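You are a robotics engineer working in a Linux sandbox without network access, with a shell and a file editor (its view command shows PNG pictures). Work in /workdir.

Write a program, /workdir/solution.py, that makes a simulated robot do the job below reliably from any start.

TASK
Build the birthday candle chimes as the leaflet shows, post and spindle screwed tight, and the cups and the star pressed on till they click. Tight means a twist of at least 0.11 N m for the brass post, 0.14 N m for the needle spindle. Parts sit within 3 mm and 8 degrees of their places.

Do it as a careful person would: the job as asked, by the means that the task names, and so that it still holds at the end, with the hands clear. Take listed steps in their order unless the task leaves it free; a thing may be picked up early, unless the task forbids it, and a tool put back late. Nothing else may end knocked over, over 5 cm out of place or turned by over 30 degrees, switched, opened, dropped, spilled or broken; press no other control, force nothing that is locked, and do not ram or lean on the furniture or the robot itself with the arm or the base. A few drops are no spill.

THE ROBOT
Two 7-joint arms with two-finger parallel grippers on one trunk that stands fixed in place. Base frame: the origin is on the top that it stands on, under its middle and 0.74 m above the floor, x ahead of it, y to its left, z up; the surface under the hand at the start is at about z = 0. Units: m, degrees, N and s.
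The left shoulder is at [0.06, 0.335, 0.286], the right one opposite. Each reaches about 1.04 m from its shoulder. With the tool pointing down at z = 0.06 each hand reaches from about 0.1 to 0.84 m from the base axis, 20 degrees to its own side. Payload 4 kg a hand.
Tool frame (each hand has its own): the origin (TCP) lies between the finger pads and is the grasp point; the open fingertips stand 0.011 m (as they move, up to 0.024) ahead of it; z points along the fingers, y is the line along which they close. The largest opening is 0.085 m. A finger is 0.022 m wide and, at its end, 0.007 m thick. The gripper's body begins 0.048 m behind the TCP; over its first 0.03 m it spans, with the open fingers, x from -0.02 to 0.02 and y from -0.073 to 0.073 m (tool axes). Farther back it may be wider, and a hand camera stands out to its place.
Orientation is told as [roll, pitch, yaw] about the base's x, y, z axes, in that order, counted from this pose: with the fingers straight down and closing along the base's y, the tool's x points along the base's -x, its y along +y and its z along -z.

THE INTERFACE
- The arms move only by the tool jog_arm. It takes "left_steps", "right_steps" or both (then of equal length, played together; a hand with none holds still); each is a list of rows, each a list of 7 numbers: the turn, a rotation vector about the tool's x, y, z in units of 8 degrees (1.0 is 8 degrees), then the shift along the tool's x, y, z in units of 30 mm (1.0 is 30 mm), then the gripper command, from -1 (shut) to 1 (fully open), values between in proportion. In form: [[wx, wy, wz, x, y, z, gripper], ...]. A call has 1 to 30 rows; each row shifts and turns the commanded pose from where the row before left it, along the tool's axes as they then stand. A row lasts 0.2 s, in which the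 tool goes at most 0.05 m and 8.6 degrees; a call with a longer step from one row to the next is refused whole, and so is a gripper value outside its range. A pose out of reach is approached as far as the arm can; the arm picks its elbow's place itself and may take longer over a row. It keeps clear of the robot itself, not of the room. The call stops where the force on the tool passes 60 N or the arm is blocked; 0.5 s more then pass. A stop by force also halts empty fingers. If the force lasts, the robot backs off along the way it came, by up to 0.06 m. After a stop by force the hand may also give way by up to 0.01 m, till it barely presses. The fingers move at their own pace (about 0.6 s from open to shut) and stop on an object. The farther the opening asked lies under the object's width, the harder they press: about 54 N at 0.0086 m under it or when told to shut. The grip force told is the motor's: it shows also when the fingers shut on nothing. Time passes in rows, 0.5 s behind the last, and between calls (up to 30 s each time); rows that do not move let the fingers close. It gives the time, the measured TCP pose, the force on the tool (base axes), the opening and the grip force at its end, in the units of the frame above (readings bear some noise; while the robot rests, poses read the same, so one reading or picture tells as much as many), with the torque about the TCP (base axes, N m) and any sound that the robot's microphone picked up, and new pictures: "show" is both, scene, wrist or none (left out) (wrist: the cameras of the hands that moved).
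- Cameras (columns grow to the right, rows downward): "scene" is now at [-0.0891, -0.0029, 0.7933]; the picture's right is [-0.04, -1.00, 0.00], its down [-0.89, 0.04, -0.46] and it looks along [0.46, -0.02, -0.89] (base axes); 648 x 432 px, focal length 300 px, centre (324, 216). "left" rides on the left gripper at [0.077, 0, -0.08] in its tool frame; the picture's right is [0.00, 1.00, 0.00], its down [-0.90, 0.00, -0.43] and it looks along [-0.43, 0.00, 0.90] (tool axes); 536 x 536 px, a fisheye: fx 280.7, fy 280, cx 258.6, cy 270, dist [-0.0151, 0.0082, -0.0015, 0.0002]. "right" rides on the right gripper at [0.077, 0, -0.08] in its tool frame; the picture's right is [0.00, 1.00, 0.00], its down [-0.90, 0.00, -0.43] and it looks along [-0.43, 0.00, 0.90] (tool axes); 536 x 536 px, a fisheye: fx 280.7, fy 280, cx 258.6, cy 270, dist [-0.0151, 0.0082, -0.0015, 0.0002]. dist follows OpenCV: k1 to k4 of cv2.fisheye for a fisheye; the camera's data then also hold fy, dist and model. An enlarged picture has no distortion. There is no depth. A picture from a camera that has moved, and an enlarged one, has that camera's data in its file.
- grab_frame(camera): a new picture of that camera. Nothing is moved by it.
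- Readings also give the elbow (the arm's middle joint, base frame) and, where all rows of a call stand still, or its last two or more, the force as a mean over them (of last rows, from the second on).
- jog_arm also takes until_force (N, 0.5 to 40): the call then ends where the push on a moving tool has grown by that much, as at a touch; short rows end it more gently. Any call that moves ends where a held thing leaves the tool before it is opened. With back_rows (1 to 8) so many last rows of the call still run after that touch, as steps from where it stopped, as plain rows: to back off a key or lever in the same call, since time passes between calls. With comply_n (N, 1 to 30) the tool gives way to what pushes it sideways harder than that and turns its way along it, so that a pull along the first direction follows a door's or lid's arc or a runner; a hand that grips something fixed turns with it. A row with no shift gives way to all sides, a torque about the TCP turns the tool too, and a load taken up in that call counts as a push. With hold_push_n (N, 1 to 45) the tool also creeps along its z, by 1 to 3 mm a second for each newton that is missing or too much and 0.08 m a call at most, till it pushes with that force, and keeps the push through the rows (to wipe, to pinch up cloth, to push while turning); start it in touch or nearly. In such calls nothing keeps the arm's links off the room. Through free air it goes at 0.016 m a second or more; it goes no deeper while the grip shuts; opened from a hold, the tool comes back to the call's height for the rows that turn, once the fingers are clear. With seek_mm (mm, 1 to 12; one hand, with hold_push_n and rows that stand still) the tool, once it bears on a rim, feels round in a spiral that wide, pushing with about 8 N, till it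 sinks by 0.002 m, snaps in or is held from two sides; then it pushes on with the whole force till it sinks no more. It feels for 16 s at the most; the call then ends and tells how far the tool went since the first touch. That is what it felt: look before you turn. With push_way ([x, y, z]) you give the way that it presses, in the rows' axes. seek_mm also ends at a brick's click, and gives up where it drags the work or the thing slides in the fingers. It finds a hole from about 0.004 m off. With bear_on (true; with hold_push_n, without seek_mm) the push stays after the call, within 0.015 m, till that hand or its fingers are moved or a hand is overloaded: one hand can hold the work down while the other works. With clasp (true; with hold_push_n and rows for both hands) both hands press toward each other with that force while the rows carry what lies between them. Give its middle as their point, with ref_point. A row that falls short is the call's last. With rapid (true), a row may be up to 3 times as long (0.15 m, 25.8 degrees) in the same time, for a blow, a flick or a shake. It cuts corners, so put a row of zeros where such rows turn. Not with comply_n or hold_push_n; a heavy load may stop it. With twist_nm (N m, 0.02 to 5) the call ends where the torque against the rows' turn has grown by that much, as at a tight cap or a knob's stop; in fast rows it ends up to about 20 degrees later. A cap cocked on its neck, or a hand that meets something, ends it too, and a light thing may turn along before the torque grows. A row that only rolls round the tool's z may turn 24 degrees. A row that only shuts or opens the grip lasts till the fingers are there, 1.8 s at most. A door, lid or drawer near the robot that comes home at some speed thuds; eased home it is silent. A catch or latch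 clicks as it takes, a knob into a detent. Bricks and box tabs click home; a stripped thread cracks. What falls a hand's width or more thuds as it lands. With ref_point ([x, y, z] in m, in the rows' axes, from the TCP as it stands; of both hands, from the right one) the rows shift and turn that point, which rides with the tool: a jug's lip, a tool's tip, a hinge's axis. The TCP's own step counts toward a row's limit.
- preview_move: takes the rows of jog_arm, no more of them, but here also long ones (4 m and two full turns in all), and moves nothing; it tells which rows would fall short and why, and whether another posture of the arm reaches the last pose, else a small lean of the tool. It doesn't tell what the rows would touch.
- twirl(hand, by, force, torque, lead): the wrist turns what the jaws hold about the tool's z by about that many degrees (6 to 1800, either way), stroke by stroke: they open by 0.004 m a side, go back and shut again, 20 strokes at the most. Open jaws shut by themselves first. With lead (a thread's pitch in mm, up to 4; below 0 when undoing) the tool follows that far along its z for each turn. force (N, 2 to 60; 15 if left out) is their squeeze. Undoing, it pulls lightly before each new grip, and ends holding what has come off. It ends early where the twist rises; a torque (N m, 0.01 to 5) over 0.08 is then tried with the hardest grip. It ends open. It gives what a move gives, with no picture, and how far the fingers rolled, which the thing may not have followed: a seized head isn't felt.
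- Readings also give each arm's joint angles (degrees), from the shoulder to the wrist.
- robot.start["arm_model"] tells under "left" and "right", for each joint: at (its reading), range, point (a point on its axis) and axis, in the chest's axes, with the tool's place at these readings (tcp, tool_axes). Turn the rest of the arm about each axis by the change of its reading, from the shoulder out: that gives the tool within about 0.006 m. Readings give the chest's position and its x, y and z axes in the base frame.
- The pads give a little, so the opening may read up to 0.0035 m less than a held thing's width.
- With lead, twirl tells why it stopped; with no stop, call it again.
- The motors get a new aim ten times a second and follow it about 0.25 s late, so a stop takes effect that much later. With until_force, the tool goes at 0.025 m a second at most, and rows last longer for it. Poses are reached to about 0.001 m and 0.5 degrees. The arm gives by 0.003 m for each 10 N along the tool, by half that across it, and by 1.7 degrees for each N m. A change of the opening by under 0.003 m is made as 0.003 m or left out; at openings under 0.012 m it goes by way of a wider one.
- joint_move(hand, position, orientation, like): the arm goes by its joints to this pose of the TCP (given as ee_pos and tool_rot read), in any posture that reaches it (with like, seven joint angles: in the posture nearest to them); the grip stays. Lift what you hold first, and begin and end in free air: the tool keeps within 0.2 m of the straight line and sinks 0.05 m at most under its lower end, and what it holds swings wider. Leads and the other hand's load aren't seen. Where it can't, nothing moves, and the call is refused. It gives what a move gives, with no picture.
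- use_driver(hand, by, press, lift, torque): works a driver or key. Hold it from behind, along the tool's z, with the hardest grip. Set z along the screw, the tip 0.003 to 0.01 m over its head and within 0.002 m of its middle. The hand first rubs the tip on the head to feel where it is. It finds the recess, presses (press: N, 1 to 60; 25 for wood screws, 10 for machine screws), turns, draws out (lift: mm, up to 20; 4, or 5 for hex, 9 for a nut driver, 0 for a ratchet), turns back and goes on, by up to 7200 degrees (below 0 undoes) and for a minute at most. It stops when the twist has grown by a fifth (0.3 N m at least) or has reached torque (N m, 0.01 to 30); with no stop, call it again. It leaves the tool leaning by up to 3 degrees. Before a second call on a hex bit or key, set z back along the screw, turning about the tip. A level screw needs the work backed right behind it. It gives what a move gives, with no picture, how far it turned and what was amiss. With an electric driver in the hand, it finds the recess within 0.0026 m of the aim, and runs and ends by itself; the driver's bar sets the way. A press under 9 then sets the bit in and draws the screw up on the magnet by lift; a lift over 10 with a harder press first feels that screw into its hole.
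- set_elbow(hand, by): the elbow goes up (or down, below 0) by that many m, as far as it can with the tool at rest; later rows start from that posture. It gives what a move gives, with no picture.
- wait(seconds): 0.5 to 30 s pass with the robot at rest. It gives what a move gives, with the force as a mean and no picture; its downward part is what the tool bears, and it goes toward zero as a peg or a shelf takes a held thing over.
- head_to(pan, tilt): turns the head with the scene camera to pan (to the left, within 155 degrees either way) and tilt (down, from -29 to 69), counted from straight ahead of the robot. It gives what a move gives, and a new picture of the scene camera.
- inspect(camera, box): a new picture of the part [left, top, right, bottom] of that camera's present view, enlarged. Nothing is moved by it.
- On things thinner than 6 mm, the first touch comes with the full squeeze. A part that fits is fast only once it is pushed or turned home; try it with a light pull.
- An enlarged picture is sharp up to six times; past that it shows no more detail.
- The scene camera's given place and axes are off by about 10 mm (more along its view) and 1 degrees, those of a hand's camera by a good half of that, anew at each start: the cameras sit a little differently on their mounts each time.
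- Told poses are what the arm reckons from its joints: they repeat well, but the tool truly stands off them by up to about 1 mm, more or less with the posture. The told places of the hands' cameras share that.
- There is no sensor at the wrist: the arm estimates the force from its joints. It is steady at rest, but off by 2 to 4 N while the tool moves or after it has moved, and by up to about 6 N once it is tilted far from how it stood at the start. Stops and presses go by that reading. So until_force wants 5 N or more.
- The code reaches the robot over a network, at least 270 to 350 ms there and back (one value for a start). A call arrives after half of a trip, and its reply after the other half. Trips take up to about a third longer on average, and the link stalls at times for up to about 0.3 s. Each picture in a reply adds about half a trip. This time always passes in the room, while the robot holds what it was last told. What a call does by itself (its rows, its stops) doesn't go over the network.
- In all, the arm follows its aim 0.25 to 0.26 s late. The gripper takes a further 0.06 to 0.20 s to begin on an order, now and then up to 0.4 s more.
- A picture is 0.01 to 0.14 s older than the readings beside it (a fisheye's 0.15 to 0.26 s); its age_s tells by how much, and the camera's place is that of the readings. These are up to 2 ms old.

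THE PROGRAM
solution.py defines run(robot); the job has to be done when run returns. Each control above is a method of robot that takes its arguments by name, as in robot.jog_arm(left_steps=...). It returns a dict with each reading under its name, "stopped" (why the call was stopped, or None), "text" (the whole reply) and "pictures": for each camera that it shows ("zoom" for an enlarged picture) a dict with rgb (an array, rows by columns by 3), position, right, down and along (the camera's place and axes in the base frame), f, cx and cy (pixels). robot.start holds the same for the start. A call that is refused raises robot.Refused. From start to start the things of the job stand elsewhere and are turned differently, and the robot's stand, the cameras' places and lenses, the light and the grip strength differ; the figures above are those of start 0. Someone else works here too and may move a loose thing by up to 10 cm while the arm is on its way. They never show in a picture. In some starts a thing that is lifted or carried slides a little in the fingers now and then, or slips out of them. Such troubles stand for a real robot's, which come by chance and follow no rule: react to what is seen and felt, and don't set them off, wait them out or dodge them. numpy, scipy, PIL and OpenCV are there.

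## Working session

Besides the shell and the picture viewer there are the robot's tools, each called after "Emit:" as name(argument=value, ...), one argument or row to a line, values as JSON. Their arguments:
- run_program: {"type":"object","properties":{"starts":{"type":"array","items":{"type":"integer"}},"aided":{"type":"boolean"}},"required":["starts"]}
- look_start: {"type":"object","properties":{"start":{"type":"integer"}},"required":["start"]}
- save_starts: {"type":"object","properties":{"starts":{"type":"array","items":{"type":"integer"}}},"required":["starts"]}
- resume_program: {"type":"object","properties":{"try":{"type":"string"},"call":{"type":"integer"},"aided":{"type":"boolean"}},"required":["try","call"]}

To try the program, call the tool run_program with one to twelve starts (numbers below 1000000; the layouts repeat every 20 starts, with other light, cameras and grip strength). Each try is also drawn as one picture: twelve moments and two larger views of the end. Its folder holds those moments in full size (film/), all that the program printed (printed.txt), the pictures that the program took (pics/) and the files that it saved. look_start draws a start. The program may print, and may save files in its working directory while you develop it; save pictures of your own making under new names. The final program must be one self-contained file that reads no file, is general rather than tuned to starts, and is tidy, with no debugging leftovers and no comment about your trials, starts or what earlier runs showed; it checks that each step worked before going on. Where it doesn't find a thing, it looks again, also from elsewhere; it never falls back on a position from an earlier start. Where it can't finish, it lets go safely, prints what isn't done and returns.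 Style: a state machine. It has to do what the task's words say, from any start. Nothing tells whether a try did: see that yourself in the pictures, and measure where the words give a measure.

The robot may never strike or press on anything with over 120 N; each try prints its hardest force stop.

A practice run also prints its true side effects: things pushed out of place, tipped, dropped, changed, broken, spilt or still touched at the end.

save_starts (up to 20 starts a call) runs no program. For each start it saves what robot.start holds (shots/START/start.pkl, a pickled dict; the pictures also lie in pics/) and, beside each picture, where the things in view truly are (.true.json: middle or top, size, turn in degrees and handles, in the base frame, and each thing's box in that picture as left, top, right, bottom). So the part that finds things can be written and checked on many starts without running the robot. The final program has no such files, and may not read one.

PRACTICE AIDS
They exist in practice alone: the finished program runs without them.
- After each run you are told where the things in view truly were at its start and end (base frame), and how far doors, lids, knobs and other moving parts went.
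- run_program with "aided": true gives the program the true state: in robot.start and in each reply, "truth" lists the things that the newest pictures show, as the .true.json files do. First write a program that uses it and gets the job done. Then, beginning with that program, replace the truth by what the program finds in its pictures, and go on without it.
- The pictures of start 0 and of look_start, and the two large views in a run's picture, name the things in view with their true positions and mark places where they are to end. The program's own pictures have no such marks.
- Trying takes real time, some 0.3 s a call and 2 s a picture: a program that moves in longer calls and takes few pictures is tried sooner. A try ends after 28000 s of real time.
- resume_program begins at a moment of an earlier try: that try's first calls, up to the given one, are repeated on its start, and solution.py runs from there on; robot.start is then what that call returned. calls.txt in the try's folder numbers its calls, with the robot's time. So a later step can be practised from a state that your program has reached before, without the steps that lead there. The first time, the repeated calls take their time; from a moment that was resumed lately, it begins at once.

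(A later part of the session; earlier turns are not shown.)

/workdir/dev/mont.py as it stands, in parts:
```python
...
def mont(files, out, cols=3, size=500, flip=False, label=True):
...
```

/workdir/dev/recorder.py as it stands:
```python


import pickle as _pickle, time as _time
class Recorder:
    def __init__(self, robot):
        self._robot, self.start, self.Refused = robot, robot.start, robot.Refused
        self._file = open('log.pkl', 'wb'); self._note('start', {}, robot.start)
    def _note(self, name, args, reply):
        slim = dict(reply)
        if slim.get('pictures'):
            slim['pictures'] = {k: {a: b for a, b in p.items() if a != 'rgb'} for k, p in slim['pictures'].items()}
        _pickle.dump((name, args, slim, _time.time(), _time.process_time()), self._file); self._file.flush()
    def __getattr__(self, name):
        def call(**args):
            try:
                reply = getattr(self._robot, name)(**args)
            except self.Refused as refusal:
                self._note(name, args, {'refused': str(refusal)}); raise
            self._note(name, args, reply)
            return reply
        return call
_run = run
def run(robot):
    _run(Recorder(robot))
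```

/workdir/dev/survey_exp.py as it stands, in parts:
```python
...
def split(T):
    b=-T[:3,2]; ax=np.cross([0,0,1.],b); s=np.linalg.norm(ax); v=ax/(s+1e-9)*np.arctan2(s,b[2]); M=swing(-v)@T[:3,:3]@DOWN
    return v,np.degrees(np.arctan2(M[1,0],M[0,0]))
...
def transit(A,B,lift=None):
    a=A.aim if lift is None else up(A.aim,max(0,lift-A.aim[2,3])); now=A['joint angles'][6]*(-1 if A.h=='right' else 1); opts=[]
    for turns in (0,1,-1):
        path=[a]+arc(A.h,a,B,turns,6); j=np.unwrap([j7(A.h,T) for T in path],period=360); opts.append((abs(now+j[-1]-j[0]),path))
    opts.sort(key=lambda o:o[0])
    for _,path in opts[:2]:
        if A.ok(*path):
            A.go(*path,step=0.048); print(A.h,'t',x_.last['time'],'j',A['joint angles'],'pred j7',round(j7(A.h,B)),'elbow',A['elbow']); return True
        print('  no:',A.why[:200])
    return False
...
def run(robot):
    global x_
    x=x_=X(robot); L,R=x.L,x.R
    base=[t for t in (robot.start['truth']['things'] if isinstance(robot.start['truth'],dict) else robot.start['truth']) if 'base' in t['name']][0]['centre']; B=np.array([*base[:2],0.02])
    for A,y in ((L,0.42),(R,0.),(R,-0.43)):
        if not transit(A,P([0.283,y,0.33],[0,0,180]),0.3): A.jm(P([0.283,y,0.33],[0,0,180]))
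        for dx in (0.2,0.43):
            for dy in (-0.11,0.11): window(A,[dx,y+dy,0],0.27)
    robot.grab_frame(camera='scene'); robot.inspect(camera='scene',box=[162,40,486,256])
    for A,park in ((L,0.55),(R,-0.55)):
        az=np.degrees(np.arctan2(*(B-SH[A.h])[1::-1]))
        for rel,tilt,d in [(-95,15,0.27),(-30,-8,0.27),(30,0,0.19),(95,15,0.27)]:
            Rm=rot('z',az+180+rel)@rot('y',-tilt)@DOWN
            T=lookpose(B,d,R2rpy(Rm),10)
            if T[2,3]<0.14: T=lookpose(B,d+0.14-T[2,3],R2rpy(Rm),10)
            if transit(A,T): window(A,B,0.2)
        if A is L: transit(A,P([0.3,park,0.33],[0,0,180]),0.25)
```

Emit:
run_program(
  starts=[1,2,3,4,5,6],
  aided=true,
)

```text
start 1: the program ran to its end; ended at 65 s after 46 calls; force stops 0; side effects: none; picture: runs/018_start1/film.png
truly, at the start (base frame, m): blue chime base middle [0.384, -0.153, 0.019], turned -97.0 degrees; red chime candle middle [0.318, 0.194, 0.051], turned -108.0 degrees; red chime candle middle [0.3, 0.137, 0.051], turned -108.0 degrees; red chime candle middle [0.281, 0.08, 0.051], turned -108.0 degrees; red chime candle middle [0.262, 0.023, 0.051], turned -108.0 degrees; steel bell bracket middle [0.25, -0.353, 0.039], turned -91.0 degrees; copper bell middle [0.25, -0.198, 0.01], turned -64.0 degrees; copper bell middle [0.413, -0.422, 0.022], turned 28.0 degrees; brass vane wheel middle [0.365, -0.531, 0.053], turned -17.0 degrees; brass candle cup middle [0.478, 0.099, 0.017], turned -126.0 degrees; brass candle cup middle [0.14, 0.068, 0.015], turned -120.0 degrees; brass candle cup middle [0.235, -0.046, 0.017], turned -103.0 degrees; brass candle cup middle [0.375, 0.229, 0.017], turned 147.0 degrees; brass post middle [0.336, -0.31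, 0.061], turned -91.0 degrees; needle spindle middle [0.185, -0.224, 0.008], turned -82.0 degrees; yellow star middle [0.209, -0.277, 0.006], turned -60.0 degrees
truly, at the end (base frame, m): blue chime base middle [0.384, -0.153, 0.019], turned -97.0 degrees; red chime candle middle [0.318, 0.194, 0.051], turned -108.0 degrees; red chime candle middle [0.3, 0.137, 0.051], turned -108.0 degrees; red chime candle middle [0.281, 0.08, 0.051], turned -108.0 degrees; red chime candle middle [0.262, 0.023, 0.051], turned -108.0 degrees; steel bell bracket middle [0.25, -0.353, 0.039], turned -91.0 degrees; copper bell middle [0.25, -0.198, 0.01], turned -64.0 degrees; copper bell middle [0.413, -0.422, 0.022], turned 28.0 degrees; brass vane wheel middle [0.365, -0.531, 0.053], turned -17.0 degrees; brass candle cup middle [0.478, 0.099, 0.017], turned -126.0 degrees; brass candle cup middle [0.14, 0.068, 0.015], turned -120.0 degrees; brass candle cup middle [0.235, -0.046, 0.017], turned -103.0 degrees; brass candle cup middle [0.375, 0.229, 0.017], turned 147.0 degrees; brass post middle [0.336, -0.31, 0.061], turned -91.0 degrees; needle spindle middle [0.185, -0.224, 0.008], turned -82.0 degrees; yellow star middle [0.209, -0.277, 0.006], turned -60.0 degrees
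left t 6.1 j [-17.8, -9.5, 3.8, 110.4, 0.6, 79.1, 21.1] pred j7 21 elbow [-0.007, 0.3139, 0.701]
right t 14.2 j [27.2, 16.2, -38.3, 87.0, 10.1, 80.6, -66.1] pred j7 56 elbow [0.1641, -0.2839, 0.691]
right t 20.1 j [-25.1, -9.0, -0.4, 110.2, 0.0, 78.5, 24.7] pred j7 -23 elbow [-0.0022, -0.3068, 0.7009]
left t 29.1 j [54.2, 46.5, -30.2, 64.6, 36.6, 80.4, 65.8] pred j7 79 elbow [0.2419, 0.0881, 0.578]
left t 33.6 j [37.1, 36.6, -25.6, 79.8, 12.7, 60.0, 23.5] pred j7 36 elbow [0.2619, 0.1852, 0.625]
left t 37.9 j [53.6, 42.9, -6.8, 74.8, 5.4, 62.6, -34.5] pred j7 -31 elbow [0.2338, 0.103, 0.595]
left t 42.1 j [45.1, 42.9, 2.2, 65.3, -16.9, 74.7, -77.4] pred j7 -79 elbow [0.2661, 0.1311, 0.5939]
left t 48.0 j [-26.4, 1.9, 17.4, 100.2, -0.8, 77.9, 43.7] pred j7 42 elbow [0.0711, 0.3422, 0.7061]
right t 51.9 j [-2.7, 19.0, -16.1, 109.0, -11.4, 56.3, -71.7] pred j7 66 elbow [0.195, -0.342, 0.6841]
right t 56.0 j [11.6, 10.2, -26.9, 119.8, 13.5, 45.4, -47.5] pred j7 41 elbow [0.1309, -0.3219, 0.7]
right t 60.4 j [-3.1, 24.7, -39.2, 117.6, 21.9, 44.8, 10.2] pred j7 -32 elbow [0.2311, -0.3462, 0.67]
right t 64.6 j [9.5, 26.7, -52.5, 108.7, 38.2, 67.1, 45.0] pred j7 -66 elbow [0.243, -0.307, 0.6642]

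start 2: the program ran to its end; ended at 67 s after 46 calls; force stops 0; side effects: none; picture: runs/018_start2/film.png
truly, at the start (base frame, m): blue chime base middle [0.219, -0.095, 0.019], turned -86.0 degrees; red chime candle middle [0.317, 0.223, 0.051], turned -96.0 degrees; red chime candle middle [0.31, 0.163, 0.051], turned -96.0 degrees; red chime candle middle [0.304, 0.104, 0.051], turned -96.0 degrees; red chime candle middle [0.297, 0.044, 0.051], turned -96.0 degrees; steel bell bracket middle [0.206, -0.344, 0.039], turned -94.0 degrees; copper bell middle [0.117, -0.255, 0.01], turned -47.0 degrees; copper bell middle [0.139, -0.501, 0.01], turned 93.0 degrees; brass vane wheel middle [0.313, -0.471, 0.065], turned -94.0 degrees; brass candle cup middle [0.208, 0.321, 0.017], turned -61.0 degrees; brass candle cup middle [0.362, 0.141, 0.017], turned -92.0 degrees; brass candle cup middle [0.426, 0.146, 0.017], turned -23.0 degrees; brass candle cup middle [0.137, 0.097, 0.017], turned 0.0 degrees; brass post middle [0.294, -0.305, 0.061], turned -94.0 degrees; needle spindle middle [0.415, -0.465, 0.015], turned 34.0 degrees; yellow star middle [0.444, -0.068, 0.006], turned 131.0 degrees
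truly, at the end (base frame, m): blue chime base middle [0.219, -0.095, 0.019], turned -86.0 degrees; red chime candle middle [0.317, 0.223, 0.051], turned -96.0 degrees; red chime candle middle [0.31, 0.163, 0.051], turned -96.0 degrees; red chime candle middle [0.304, 0.104, 0.051], turned -96.0 degrees; red chime candle middle [0.297, 0.044, 0.051], turned -96.0 degrees; steel bell bracket middle [0.206, -0.344, 0.039], turned -94.0 degrees; copper bell middle [0.117, -0.255, 0.01], turned -47.0 degrees; copper bell middle [0.139, -0.501, 0.01], turned 93.0 degrees; brass vane wheel middle [0.313, -0.471, 0.065], turned -94.0 degrees; brass candle cup middle [0.208, 0.321, 0.017], turned -61.0 degrees; brass candle cup middle [0.362, 0.141, 0.017], turned -92.0 degrees; brass candle cup middle [0.426, 0.146, 0.017], turned -23.0 degrees; brass candle cup middle [0.137, 0.097, 0.017], turned 0.0 degrees; brass post middle [0.294, -0.305, 0.061], turned -94.0 degrees; needle spindle middle [0.415, -0.465, 0.015], turned 34.0 degrees; yellow star middle [0.444, -0.068, 0.006], turned 131.0 degrees
left t 6.1 j [-22.1, -9.4, 0.4, 110.5, -0.1, 78.7, 22.6] pred j7 21 elbow [-0.005, 0.309, 0.701]
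right t 14.5 j [42.9, 13.1, -16.6, 87.7, 3.9, 79.6, -59.9] pred j7 56 elbow [0.132, -0.27, 0.6964]
right t 21.1 j [-2.6, -9.8, 17.8, 110.5, 3.1, 78.8, 19.5] pred j7 -23 elbow [-0.0101, -0.3329, 0.701]
left t 30.5 j [56.9, 34.6, -44.3, 93.6, 39.8, 71.9, 51.1] pred j7 71 elbow [0.194, 0.137, 0.635]
left t 34.8 j [35.3, 23.4, -39.0, 105.5, 14.2, 49.4, 20.0] pred j7 39 elbow [0.1969, 0.2409, 0.674]
left t 39.1 j [58.6, 29.6, -17.5, 102.6, 11.5, 49.6, -41.9] pred j7 -31 elbow [0.172, 0.1569, 0.6529]
left t 43.6 j [48.7, 27.5, -7.7, 94.3, -13.1, 61.3, -74.3] pred j7 -71 elbow [0.192, 0.1881, 0.6592]
left t 49.4 j [-22.7, 1.8, 21.6, 100.5, -1.2, 77.7, 44.5] pred j7 42 elbow [0.0722, 0.341, 0.7061]
right t 53.3 j [22.3, 9.2, -10.8, 122.2, -15.2, 54.6, -62.3] pred j7 60 elbow [0.123, -0.31, 0.7009]
right t 57.6 j [37.1, -1.9, -26.4, 131.6, 5.6, 43.9, -40.8] pred j7 44 elbow [0.0501, -0.3449, 0.706]
right t 61.8 j [28.9, 12.5, -28.2, 131.6, 9.6, 37.9, 22.3] pred j7 -32 elbow [0.1401, -0.293, 0.6972]
right t 66.1 j [42.9, 12.3, -42.8, 121.8, 26.2, 58.2, 50.3] pred j7 -60 elbow [0.1268, -0.2771, 0.6979]

start 3: the program ran to its end; ended at 66 s after 46 calls; force stops 0; side effects: none; picture: runs/018_start3/film.png
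truly, at the start (base frame, m): blue chime base middle [0.211, 0.054, 0.019], turned 87.0 degrees; red chime candle middle [0.33, 0.4, 0.051], turned -112.0 degrees; red chime candle middle [0.308, 0.344, 0.051], turned -112.0 degrees; red chime candle middle [0.286, 0.288, 0.051], turned -112.0 degrees; red chime candle middle [0.264, 0.233, 0.051], turned -112.0 degrees; steel bell bracket middle [0.267, -0.176, 0.039], turned -98.0 degrees; copper bell middle [0.224, -0.334, 0.022], turned 9.0 degrees; copper bell middle [0.417, -0.176, 0.022], turned -155.0 degrees; brass vane wheel middle [0.44, -0.333, 0.053], turned 98.0 degrees; brass candle cup middle [0.45, 0.141, 0.017], turned 121.0 degrees; brass candle cup middle [0.161, 0.332, 0.015], turned -101.0 degrees; brass candle cup middle [0.43, 0.304, 0.017], turned 169.0 degrees; brass candle cup middle [0.428, 0.396, 0.017], turned 89.0 degrees; brass post middle [0.358, -0.143, 0.061], turned -98.0 degrees; needle spindle middle [0.383, 0.117, 0.008], turned 77.0 degrees; yellow star middle [0.157, -0.297, 0.006], turned 162.0 degrees
truly, at the end (base frame, m): blue chime base middle [0.211, 0.054, 0.019], turned 87.0 degrees; red chime candle middle [0.33, 0.4, 0.051], turned -112.0 degrees; red chime candle middle [0.308, 0.344, 0.051], turned -112.0 degrees; red chime candle middle [0.286, 0.288, 0.051], turned -112.0 degrees; red chime candle middle [0.264, 0.233, 0.051], turned -112.0 degrees; steel bell bracket middle [0.267, -0.176, 0.039], turned -98.0 degrees; copper bell middle [0.224, -0.334, 0.022], turned 9.0 degrees; copper bell middle [0.417, -0.176, 0.022], turned -155.0 degrees; brass vane wheel middle [0.44, -0.333, 0.053], turned 98.0 degrees; brass candle cup middle [0.45, 0.141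, 0.017], turned 121.0 degrees; brass candle cup middle [0.161, 0.332, 0.015], turned -101.0 degrees; brass candle cup middle [0.43, 0.304, 0.017], turned 169.0 degrees; brass candle cup middle [0.428, 0.396, 0.017], turned 89.0 degrees; brass post middle [0.358, -0.143, 0.061], turned -98.0 degrees; needle spindle middle [0.383, 0.117, 0.008], turned 77.0 degrees; yellow star middle [0.157, -0.297, 0.006], turned 162.0 degrees
left t 6.3 j [-85.2, -14.3, -47.0, 109.2, -10.6, 80.9, 40.7] pred j7 21 elbow [0.043, 0.222, 0.6918]
right t 14.4 j [51.3, 12.3, -5.9, 88.0, 1.5, 79.7, -57.4] pred j7 56 elbow [0.12, -0.2639, 0.697]
right t 20.3 j [11.7, -11.6, 29.0, 111.0, 5.5, 79.0, 15.9] pred j7 -23 elbow [-0.019, -0.3531, 0.6989]
left t 29.3 j [-55.1, -19.1, -122.7, 117.2, -1.1, 52.8, 88.4] pred j7 63 elbow [-0.034, 0.2219, 0.6818]
left t 33.7 j [-63.9, -8.3, -105.9, 126.5, -19.3, 47.6, 61.8] pred j7 43 elbow [0.0191, 0.2761, 0.701]
left t 38.0 j [-64.4, -32.5, -101.6, 126.3, -40.7, 54.1, 19.1] pred j7 -32 elbow [-0.052, 0.127, 0.6368]
left t 42.3 j [-85.4, -37.3, -92.0, 116.3, -46.3, 82.2, -21.1] pred j7 -63 elbow [0.0269, 0.0721, 0.617]
left t 46.9 j [-160.1, -11.6, -101.6, 97.9, -11.7, 80.2, 60.5] pred j7 42 elbow [0.1409, 0.2871, 0.697]
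right t 51.8 j [52.8, 22.4, 1.8, 102.2, -17.8, 59.9, -67.7] pred j7 69 elbow [0.161, -0.2059, 0.6752]
right t 56.8 j [66.7, 14.2, -9.2, 112.7, 9.4, 47.4, -42.9] pred j7 40 elbow [0.1049, -0.238, 0.6942]
right t 61.0 j [49.8, 26.1, -23.2, 110.0, 13.8, 46.7, 18.4] pred j7 -32 elbow [0.1822, -0.1942, 0.665]
right t 65.3 j [61.3, 26.5, -33.9, 101.3, 31.8, 65.3, 54.8] pred j7 -69 elbow [0.1539, -0.171, 0.664]

start 4: the program ran to its end; ended at 66 s after 46 calls; force stops 0; side effects: none; picture: runs/018_start4/film.png
truly, at the start (base frame, m): blue chime base middle [0.177, 0.052, 0.019], turned -156.0 degrees; red chime candle middle [0.359, 0.39, 0.051], turned -90.0 degrees; red chime candle middle [0.359, 0.33, 0.051], turned -90.0 degrees; red chime candle middle [0.359, 0.27, 0.051], turned -90.0 degrees; red chime candle middle [0.359, 0.21, 0.051], turned -90.0 degrees; steel bell bracket middle [0.265, -0.16, 0.039], turned -87.0 degrees; copper bell middle [0.174, -0.361, 0.01], turned -22.0 degrees; copper bell middle [0.19, -0.187, 0.01], turned 82.0 degrees; brass vane wheel middle [0.448, -0.286, 0.053], turned -25.0 degrees; brass candle cup middle [0.369, 0.462, 0.017], turned -161.0 degrees; brass candle cup middle [0.417, 0.383, 0.017], turned 46.0 degrees; brass candle cup middle [0.418, 0.271, 0.017], turned -8.0 degrees; brass candle cup middle [0.209, 0.453, 0.017], turned -16.0 degrees; brass post middle [0.347, -0.111, 0.061], turned -87.0 degrees; needle spindle middle [0.471, 0.19, 0.008], turned 9.0 degrees; yellow star middle [0.394, -0.106, 0.018], turned 71.0 degrees
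truly, at the end (base frame, m): blue chime base middle [0.177, 0.052, 0.019], turned -156.0 degrees; red chime candle middle [0.359, 0.39, 0.051], turned -90.0 degrees; red chime candle middle [0.359, 0.33, 0.051], turned -90.0 degrees; red chime candle middle [0.359, 0.27, 0.051], turned -90.0 degrees; red chime candle middle [0.359, 0.21, 0.051], turned -90.0 degrees; steel bell bracket middle [0.265, -0.16, 0.039], turned -87.0 degrees; copper bell middle [0.174, -0.361, 0.01], turned -22.0 degrees; copper bell middle [0.19, -0.187, 0.01], turned 82.0 degrees; brass vane wheel middle [0.448, -0.286, 0.053], turned -25.0 degrees; brass candle cup middle [0.369, 0.462, 0.017], turned -161.0 degrees; brass candle cup middle [0.417, 0.383, 0.017], turned 46.0 degrees; brass candle cup middle [0.418, 0.271, 0.017], turned -8.0 degrees; brass candle cup middle [0.209, 0.453, 0.017], turned -16.0 degrees; brass post middle [0.347, -0.111, 0.061], turned -87.0 degrees; needle spindle middle [0.471, 0.19, 0.008], turned 9.0 degrees; yellow star middle [0.394, -0.106, 0.018], turned 71.0 degrees
left t 6.1 j [7.5, -11.5, 23.7, 111.3, 4.8, 78.9, 15.0] pred j7 21 elbow [-0.02, 0.3461, 0.6992]
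right t 14.3 j [75.6, 12.4, 25.0, 88.9, -5.1, 79.9, -50.3] pred j7 56 elbow [0.089, -0.2419, 0.6961]
right t 20.1 j [42.4, -18.5, 48.8, 111.4, 13.9, 81.0, 2.8] pred j7 -23 elbow [-0.0301, -0.4219, 0.6859]
left t 29.2 j [67.1, 12.3, -26.4, 119.4, 23.1, 57.3, 55.5] pred j7 62 elbow [0.0991, 0.2519, 0.6979]
left t 33.4 j [45.7, 0.5, -12.5, 129.4, -6.9, 44.2, 44.1] pred j7 43 elbow [0.0662, 0.332, 0.7069]
left t 37.6 j [61.2, 12.7, -9.3, 129.4, 3.4, 38.3, -35.4] pred j7 -32 elbow [0.109, 0.2519, 0.6959]
left t 41.8 j [46.5, 10.5, 2.8, 120.1, -18.0, 55.8, -60.3] pred j7 -62 elbow [0.117, 0.2782, 0.7]
left t 47.0 j [-5.2, 1.7, 39.1, 100.8, -1.0, 77.7, 44.5] pred j7 42 elbow [0.0761, 0.3381, 0.7061]
right t 51.9 j [77.5, 22.4, 29.9, 105.1, -28.1, 63.2, -56.1] pred j7 68 elbow [0.101, -0.1721, 0.6739]
right t 56.1 j [93.6, 11.9, 17.8, 116.0, 0.8, 45.7, -33.9] pred j7 40 elbow [0.06, -0.2409, 0.6971]
right t 61.1 j [74.0, 22.3, 3.8, 113.4, -2.1, 44.1, 34.2] pred j7 -32 elbow [0.109, -0.1771, 0.675]
right t 65.3 j [85.2, 21.4, -6.9, 104.2, 20.1, 59.6, 65.5] pred j7 -68 elbow [0.0779, -0.1781, 0.6778]

start 5: the program ran to its end; ended at 65 s after 46 calls; force stops 0; side effects: none; picture: runs/018_start5/film.png
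truly, at the start (base frame, m): blue chime base middle [0.253, 0.047, 0.019], turned -178.0 degrees; red chime candle middle [0.315, 0.37, 0.051], turned -90.0 degrees; red chime candle middle [0.315, 0.31, 0.051], turned -90.0 degrees; red chime candle middle [0.314, 0.25, 0.051], turned -90.0 degrees; red chime candle middle [0.314, 0.19, 0.051], turned -90.0 degrees; steel bell bracket middle [0.209, -0.15, 0.039], turned -90.0 degrees; copper bell middle [0.344, -0.133, 0.022], turned 177.0 degrees; copper bell middle [0.287, -0.386, 0.01], turned 158.0 degrees; brass vane wheel middle [0.39, -0.309, 0.053], turned 12.0 degrees; brass candle cup middle [0.419, 0.294, 0.017], turned -105.0 degrees; brass candle cup middle [0.408, 0.372, 0.017], turned -105.0 degrees; brass candle cup middle [0.154, 0.245, 0.017], turned -159.0 degrees; brass candle cup middle [0.18, 0.478, 0.017], turned 45.0 degrees; brass post middle [0.294, -0.105, 0.061], turned -90.0 degrees; needle spindle middle [0.138, -0.107, 0.008], turned -123.0 degrees; yellow star middle [0.19, -0.318, 0.018], turned 149.0 degrees
truly, at the end (base frame, m): blue chime base middle [0.253, 0.047, 0.019], turned -178.0 degrees; red chime candle middle [0.315, 0.37, 0.051], turned -90.0 degrees; red chime candle middle [0.315, 0.31, 0.051], turned -90.0 degrees; red chime candle middle [0.314, 0.25, 0.051], turned -90.0 degrees; red chime candle middle [0.314, 0.19, 0.051], turned -90.0 degrees; steel bell bracket middle [0.209, -0.15, 0.039], turned -90.0 degrees; copper bell middle [0.344, -0.133, 0.022], turned 177.0 degrees; copper bell middle [0.287, -0.386, 0.01], turned 158.0 degrees; brass vane wheel middle [0.39, -0.309, 0.053], turned 12.0 degrees; brass candle cup middle [0.419, 0.294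, 0.017], turned -105.0 degrees; brass candle cup middle [0.408, 0.372, 0.017], turned -105.0 degrees; brass candle cup middle [0.154, 0.245, 0.017], turned -159.0 degrees; brass candle cup middle [0.18, 0.478, 0.017], turned 45.0 degrees; brass post middle [0.294, -0.105, 0.061], turned -90.0 degrees; needle spindle middle [0.138, -0.107, 0.008], turned -123.0 degrees; yellow star middle [0.19, -0.318, 0.018], turned 149.0 degrees
left t 6.3 j [30.8, -14.7, 40.3, 111.5, 9.8, 80.1, 6.8] pred j7 21 elbow [-0.025, 0.3892, 0.6941]
right t 14.4 j [57.5, 12.1, 2.3, 88.3, -0.5, 79.5, -55.4] pred j7 56 elbow [0.112, -0.258, 0.6971]
right t 20.8 j [20.9, -12.3, 35.9, 110.6, 7.4, 79.6, 13.0] pred j7 -23 elbow [-0.018, -0.3671, 0.6982]
left t 29.8 j [78.5, 15.0, 3.4, 113.9, 16.7, 56.4, 65.8] pred j7 65 elbow [0.0871, 0.2241, 0.6919]
left t 34.0 j [60.5, 5.2, 13.8, 124.3, -9.0, 44.9, 45.4] pred j7 42 elbow [0.0842, 0.299, 0.705]
left t 38.2 j [77.3, 16.9, 24.6, 123.8, -10.3, 41.1, -19.6] pred j7 -32 elbow [0.093, 0.209, 0.688]
left t 42.4 j [66.0, 16.6, 38.1, 114.8, -27.4, 60.9, -52.0] pred j7 -65 elbow [0.117, 0.2191, 0.6879]
left t 47.0 j [14.5, 2.1, 60.5, 100.9, -2.1, 78.0, 46.3] pred j7 42 elbow [0.0821, 0.333, 0.7058]
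right t 51.3 j [56.1, 24.0, 13.6, 100.4, -22.7, 62.3, -63.1] pred j7 70 elbow [0.161, -0.1898, 0.6701]
right t 55.6 j [70.5, 15.0, 2.7, 111.4, 5.2, 47.2, -37.9] pred j7 40 elbow [0.101, -0.229, 0.6919]
right t 60.6 j [53.7, 25.6, -10.3, 108.2, 6.0, 46.9, 26.0] pred j7 -32 elbow [0.1722, -0.188, 0.666]
right t 64.8 j [63.3, 25.5, -22.7, 99.9, 27.1, 63.4, 60.1] pred j7 -70 elbow [0.1459, -0.173, 0.667]

start 6: the program ran to its end; ended at 68 s after 46 calls; force stops 0; side effects: none; picture: runs/018_start6/film.png
truly, at the start (base frame, m): blue chime base middle [0.358, -0.059, 0.019], turned -14.0 degrees; red chime candle middle [0.36, 0.279, 0.051], turned -89.0 degrees; red chime candle middle [0.361, 0.219, 0.051], turned -89.0 degrees; red chime candle middle [0.363, 0.159, 0.051], turned -89.0 degrees; red chime candle middle [0.364, 0.099, 0.051], turned -89.0 degrees; steel bell bracket middle [0.247, -0.25, 0.039], turned -90.0 degrees; copper bell middle [0.174, -0.321, 0.01], turned 173.0 degrees; copper bell middle [0.404, -0.252, 0.022], turned 160.0 degrees; brass vane wheel middle [0.181, -0.43, 0.053], turned 94.0 degrees; brass candle cup middle [0.225, 0.326, 0.017], turned -155.0 degrees; brass candle cup middle [0.214, 0.257, 0.017], turned 90.0 degrees; brass candle cup middle [0.295, 0.35, 0.017], turned 9.0 degrees; brass candle cup middle [0.419, 0.143, 0.017], turned -121.0 degrees; brass post middle [0.332, -0.204, 0.06], turned -90.0 degrees; needle spindle middle [0.336, -0.326, 0.02], turned -9.0 degrees; yellow star middle [0.206, -0.068, 0.006], turned 65.0 degrees
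truly, at the end (base frame, m): blue chime base middle [0.358, -0.059, 0.019], turned -14.0 degrees; red chime candle middle [0.36, 0.279, 0.051], turned -89.0 degrees; red chime candle middle [0.361, 0.219, 0.051], turned -89.0 degrees; red chime candle middle [0.363, 0.159, 0.051], turned -89.0 degrees; red chime candle middle [0.364, 0.099, 0.051], turned -89.0 degrees; steel bell bracket middle [0.247, -0.25, 0.039], turned -90.0 degrees; copper bell middle [0.174, -0.321, 0.01], turned 173.0 degrees; copper bell middle [0.404, -0.252, 0.022], turned 160.0 degrees; brass vane wheel middle [0.181, -0.43, 0.053], turned 94.0 degrees; brass candle cup middle [0.225, 0.326, 0.017], turned -155.0 degrees; brass candle cup middle [0.214, 0.257, 0.017], turned 90.0 degrees; brass candle cup middle [0.295, 0.35, 0.017], turned 9.0 degrees; brass candle cup middle [0.419, 0.143, 0.017], turned -121.0 degrees; brass post middle [0.332, -0.204, 0.06], turned -90.0 degrees; needle spindle middle [0.336, -0.326, 0.02], turned -9.0 degrees; yellow star middle [0.206, -0.068, 0.006], turned 65.0 degrees
left t 6.2 j [-58.2, -10.3, -28.5, 109.8, -5.1, 79.2, 31.0] pred j7 21 elbow [0.0141, 0.2669, 0.6991]
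right t 14.7 j [40.6, 13.6, -19.7, 87.6, 4.8, 79.7, -60.8] pred j7 56 elbow [0.1371, -0.2709, 0.695]
right t 20.8 j [-5.7, -9.6, 15.3, 110.8, 2.6, 78.4, 20.4] pred j7 -23 elbow [-0.0091, -0.3289, 0.7012]
left t 30.3 j [35.4, 43.7, -57.0, 86.1, 49.7, 80.9, 47.4] pred j7 73 elbow [0.2991, 0.1711, 0.5939]
left t 34.7 j [11.8, 33.5, -54.8, 98.4, 28.8, 55.9, 7.8] pred j7 38 elbow [0.2849, 0.2922, 0.6401]
left t 39.1 j [33.3, 36.3, -32.2, 95.1, 22.7, 55.0, -50.8] pred j7 -31 elbow [0.2688, 0.1999, 0.627]
left t 43.5 j [23.4, 33.8, -23.9, 86.4, -2.3, 63.1, -84.7] pred j7 -73 elbow [0.2749, 0.243, 0.6371]
left t 48.8 j [-49.7, 2.4, -6.9, 100.0, 0.1, 77.5, 42.6] pred j7 42 elbow [0.067, 0.3459, 0.706]
right t 53.4 j [23.5, 21.9, -1.8, 103.7, -16.3, 58.9, -68.5] pred j7 68 elbow [0.206, -0.272, 0.676]
right t 58.5 j [37.7, 13.5, -12.4, 114.5, 10.4, 46.5, -43.7] pred j7 40 elbow [0.14, -0.2749, 0.6951]
right t 62.9 j [21.4, 25.6, -25.5, 111.8, 15.0, 45.7, 17.5] pred j7 -32 elbow [0.229, -0.2699, 0.6658]
right t 67.2 j [32.9, 26.5, -37.4, 103.1, 33.3, 65.2, 52.9] pred j7 -68 elbow [0.2179, -0.2358, 0.664]
```

```bash
cd /workdir; ls runs; cat runs/*_start3/printed.txt
```

```text
002_start1
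003_start0
004_start0
005_start0
006_start0
007_start0
008_start0
009_start0
010_start0
011_start0
012_start0
013_start0
014_start0
015_start0
016_start0
017_start0
018_start1
018_start2
018_start3
018_start4
018_start5
018_start6
left t 6.3 j [-85.2, -14.3, -47.0, 109.2, -10.6, 80.9, 40.7] pred j7 21 elbow [0.043, 0.222, 0.6918]
right t 14.4 j [51.3, 12.3, -5.9, 88.0, 1.5, 79.7, -57.4] pred j7 56 elbow [0.12, -0.2639, 0.697]
right t 20.3 j [11.7, -11.6, 29.0, 111.0, 5.5, 79.0, 15.9] pred j7 -23 elbow [-0.019, -0.3531, 0.6989]
left t 29.3 j [-55.1, -19.1, -122.7, 117.2, -1.1, 52.8, 88.4] pred j7 63 elbow [-0.034, 0.2219, 0.6818]
left t 33.7 j [-63.9, -8.3, -105.9, 126.5, -19.3, 47.6, 61.8] pred j7 43 elbow [0.0191, 0.2761, 0.701]
left t 38.0 j [-64.4, -32.5, -101.6, 126.3, -40.7, 54.1, 19.1] pred j7 -32 elbow [-0.052, 0.127, 0.6368]
left t 42.3 j [-85.4, -37.3, -92.0, 116.3, -46.3, 82.2, -21.1] pred j7 -63 elbow [0.0269, 0.0721, 0.617]
left t 46.9 j [-160.1, -11.6, -101.6, 97.9, -11.7, 80.2, 60.5] pred j7 42 elbow [0.1409, 0.2871, 0.697]
right t 51.8 j [52.8, 22.4, 1.8, 102.2, -17.8, 59.9, -67.7] pred j7 69 elbow [0.161, -0.2059, 0.6752]
right t 56.8 j [66.7, 14.2, -9.2, 112.7, 9.4, 47.4, -42.9] pred j7 40 elbow [0.1049, -0.238, 0.6942]
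right t 61.0 j [49.8, 26.1, -23.2, 110.0, 13.8, 46.7, 18.4] pred j7 -32 elbow [0.1822, -0.1942, 0.665]
right t 65.3 j [61.3, 26.5, -33.9, 101.3, 31.8, 65.3, 54.8] pred j7 -69 elbow [0.1539, -0.171, 0.664]
```

```bash
cd /workdir; cat > dev/logs.py <<'E'
import pickle,glob,cv2,numpy as np,os
def load(run, pictures=True):
    out=[]; f=open(run+'/log.pkl','rb')
    while True:
        try: out.append(pickle.load(f))
        except (EOFError,pickle.UnpicklingError): break
    if pictures:
        import json
        files={}
        for j in sorted(glob.glob(run+'/pics/*.json'),key=lambda s:int(os.path.basename(s).split('_')[0])):
            if not j.endswith('.true.json'):
                d=json.load(open(j)); files.setdefault((os.path.basename(j).split('_')[1][:-5],tuple(np.round(d['position'],4)),round(d['f'],1),round(d['cx'],1),round(d['cy'],1)),[]).append(j[:-5]+'.png')
        for rec in out:
            for k,p in (rec[2].get('pictures') or {}).items():
                l=files.get((k,tuple(np.round(p['position'],4)),round(p['f'],1),round(p['cx'],1),round(p['cy'],1)))
                if l: p['file']=l.pop(0)
    return out
def rgb(p):
    if 'rgb' not in p: p['rgb']=cv2.imread(p['file'])[...,::-1].copy()
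    return p
E
python3 - <<'E'
import sys; sys.path.insert(0,'dev')
from logs import *; from mont import mont
L=load('runs/018_start2'); z=[r[2]['pictures']['zoom'] for r in L if r[0]=='inspect']
print([ (p['f'],p['cx'],p['cy']) for p in z][:13]); print([k for k in L[3][2].keys()])
mont([cv2.imread(p['file']) for p in z],'/tmp/a.png',7,280)
E
```

```text
[(842.9, 54.8, 333.0), (839.8, 484.3, 331.0), (526.9, 66.7, 672.6), (525.0, 471.9, 672.1), (840.5, 53.9, 334.8), (840.5, 484.5, 332.8), (523.5, 67.1, 673.7), (525.0, 471.9, 672.1), (840.5, 55.4, 334.8), (839.2, 484.3, 334.7), (528.8, 66.0, 675.1), (525.0, 471.9, 672.1), (589.3, 324.0, 352.0)]
['stopped', 'text', '3.00 times; it has an f, cx and cy of its own', 'truth', 'pictures']
```

View /tmp/a.png

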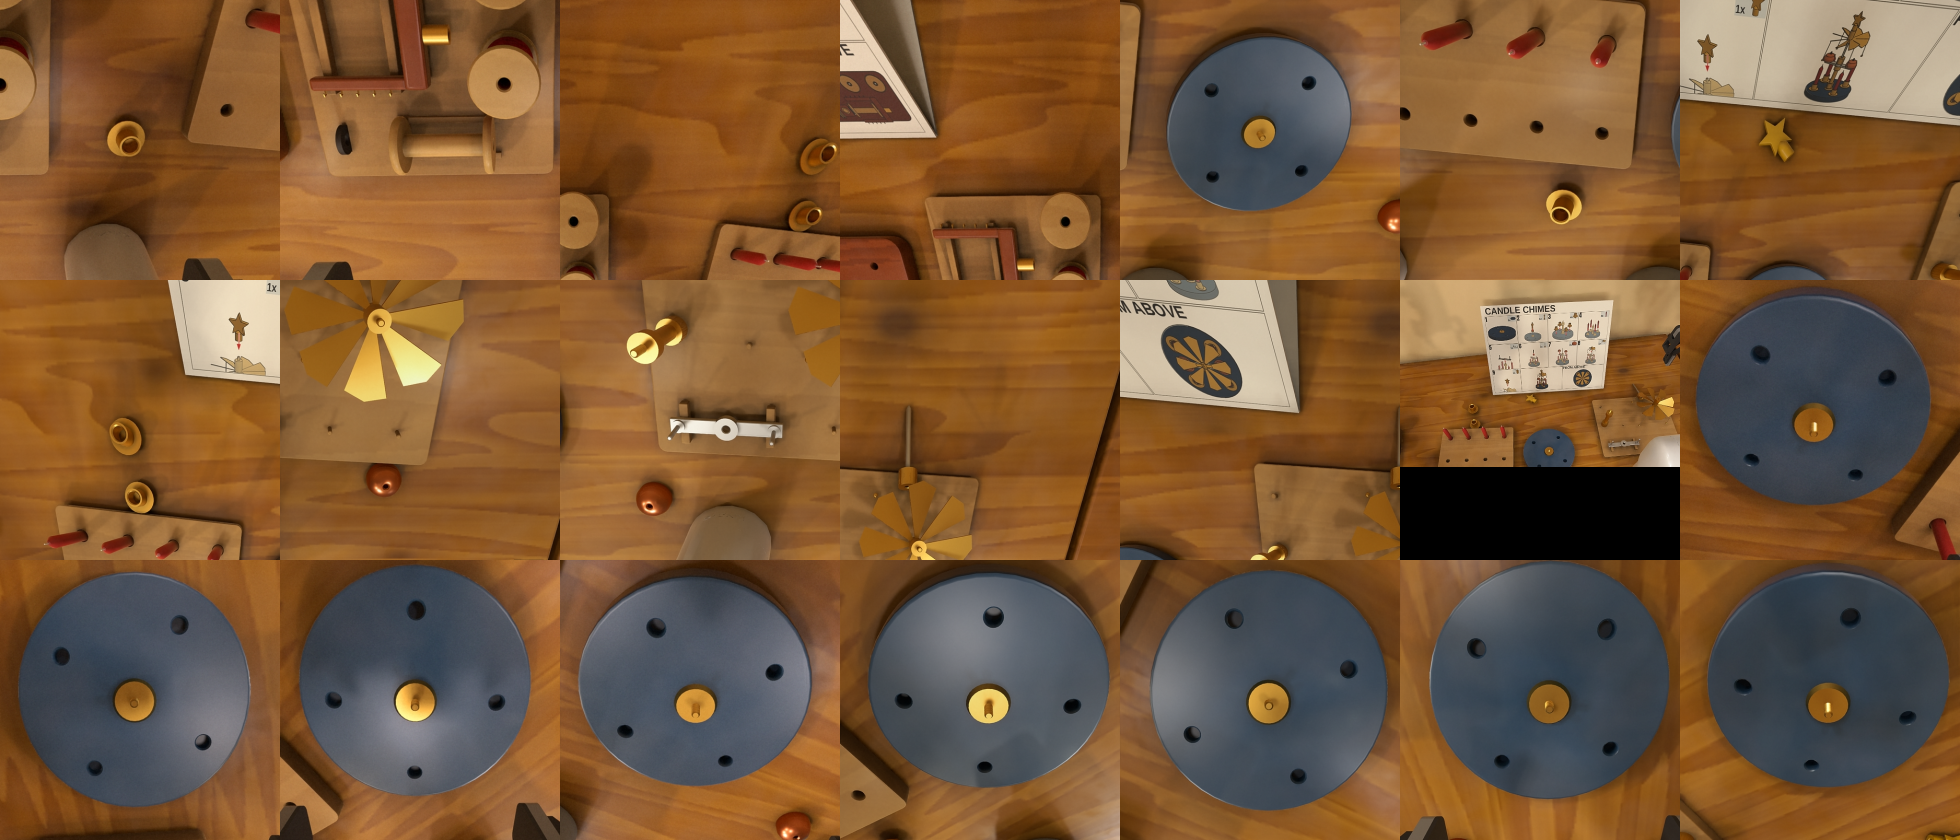

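```bash
cd /workdir; sed -i "s/for dy in (-0.11,0.11): window(A,\[dx,y+dy,0\],0.27)/for dy in (-0.125,0.125): window(A,[dx,y+dy,0],0.3 if dx<0.3 else 0.25)/; s/; print(A.h,'t',x_.last\['time'\],'j',A\['joint angles'\],'pred j7',round(j7(A.h,B)),'elbow',A\['elbow'\])//" dev/survey_exp.py; cat dev/lib1.py dev/survey_exp.py dev/recorder.py > solution.py; python3 -c "import solution"
```

```text
(no output)
```

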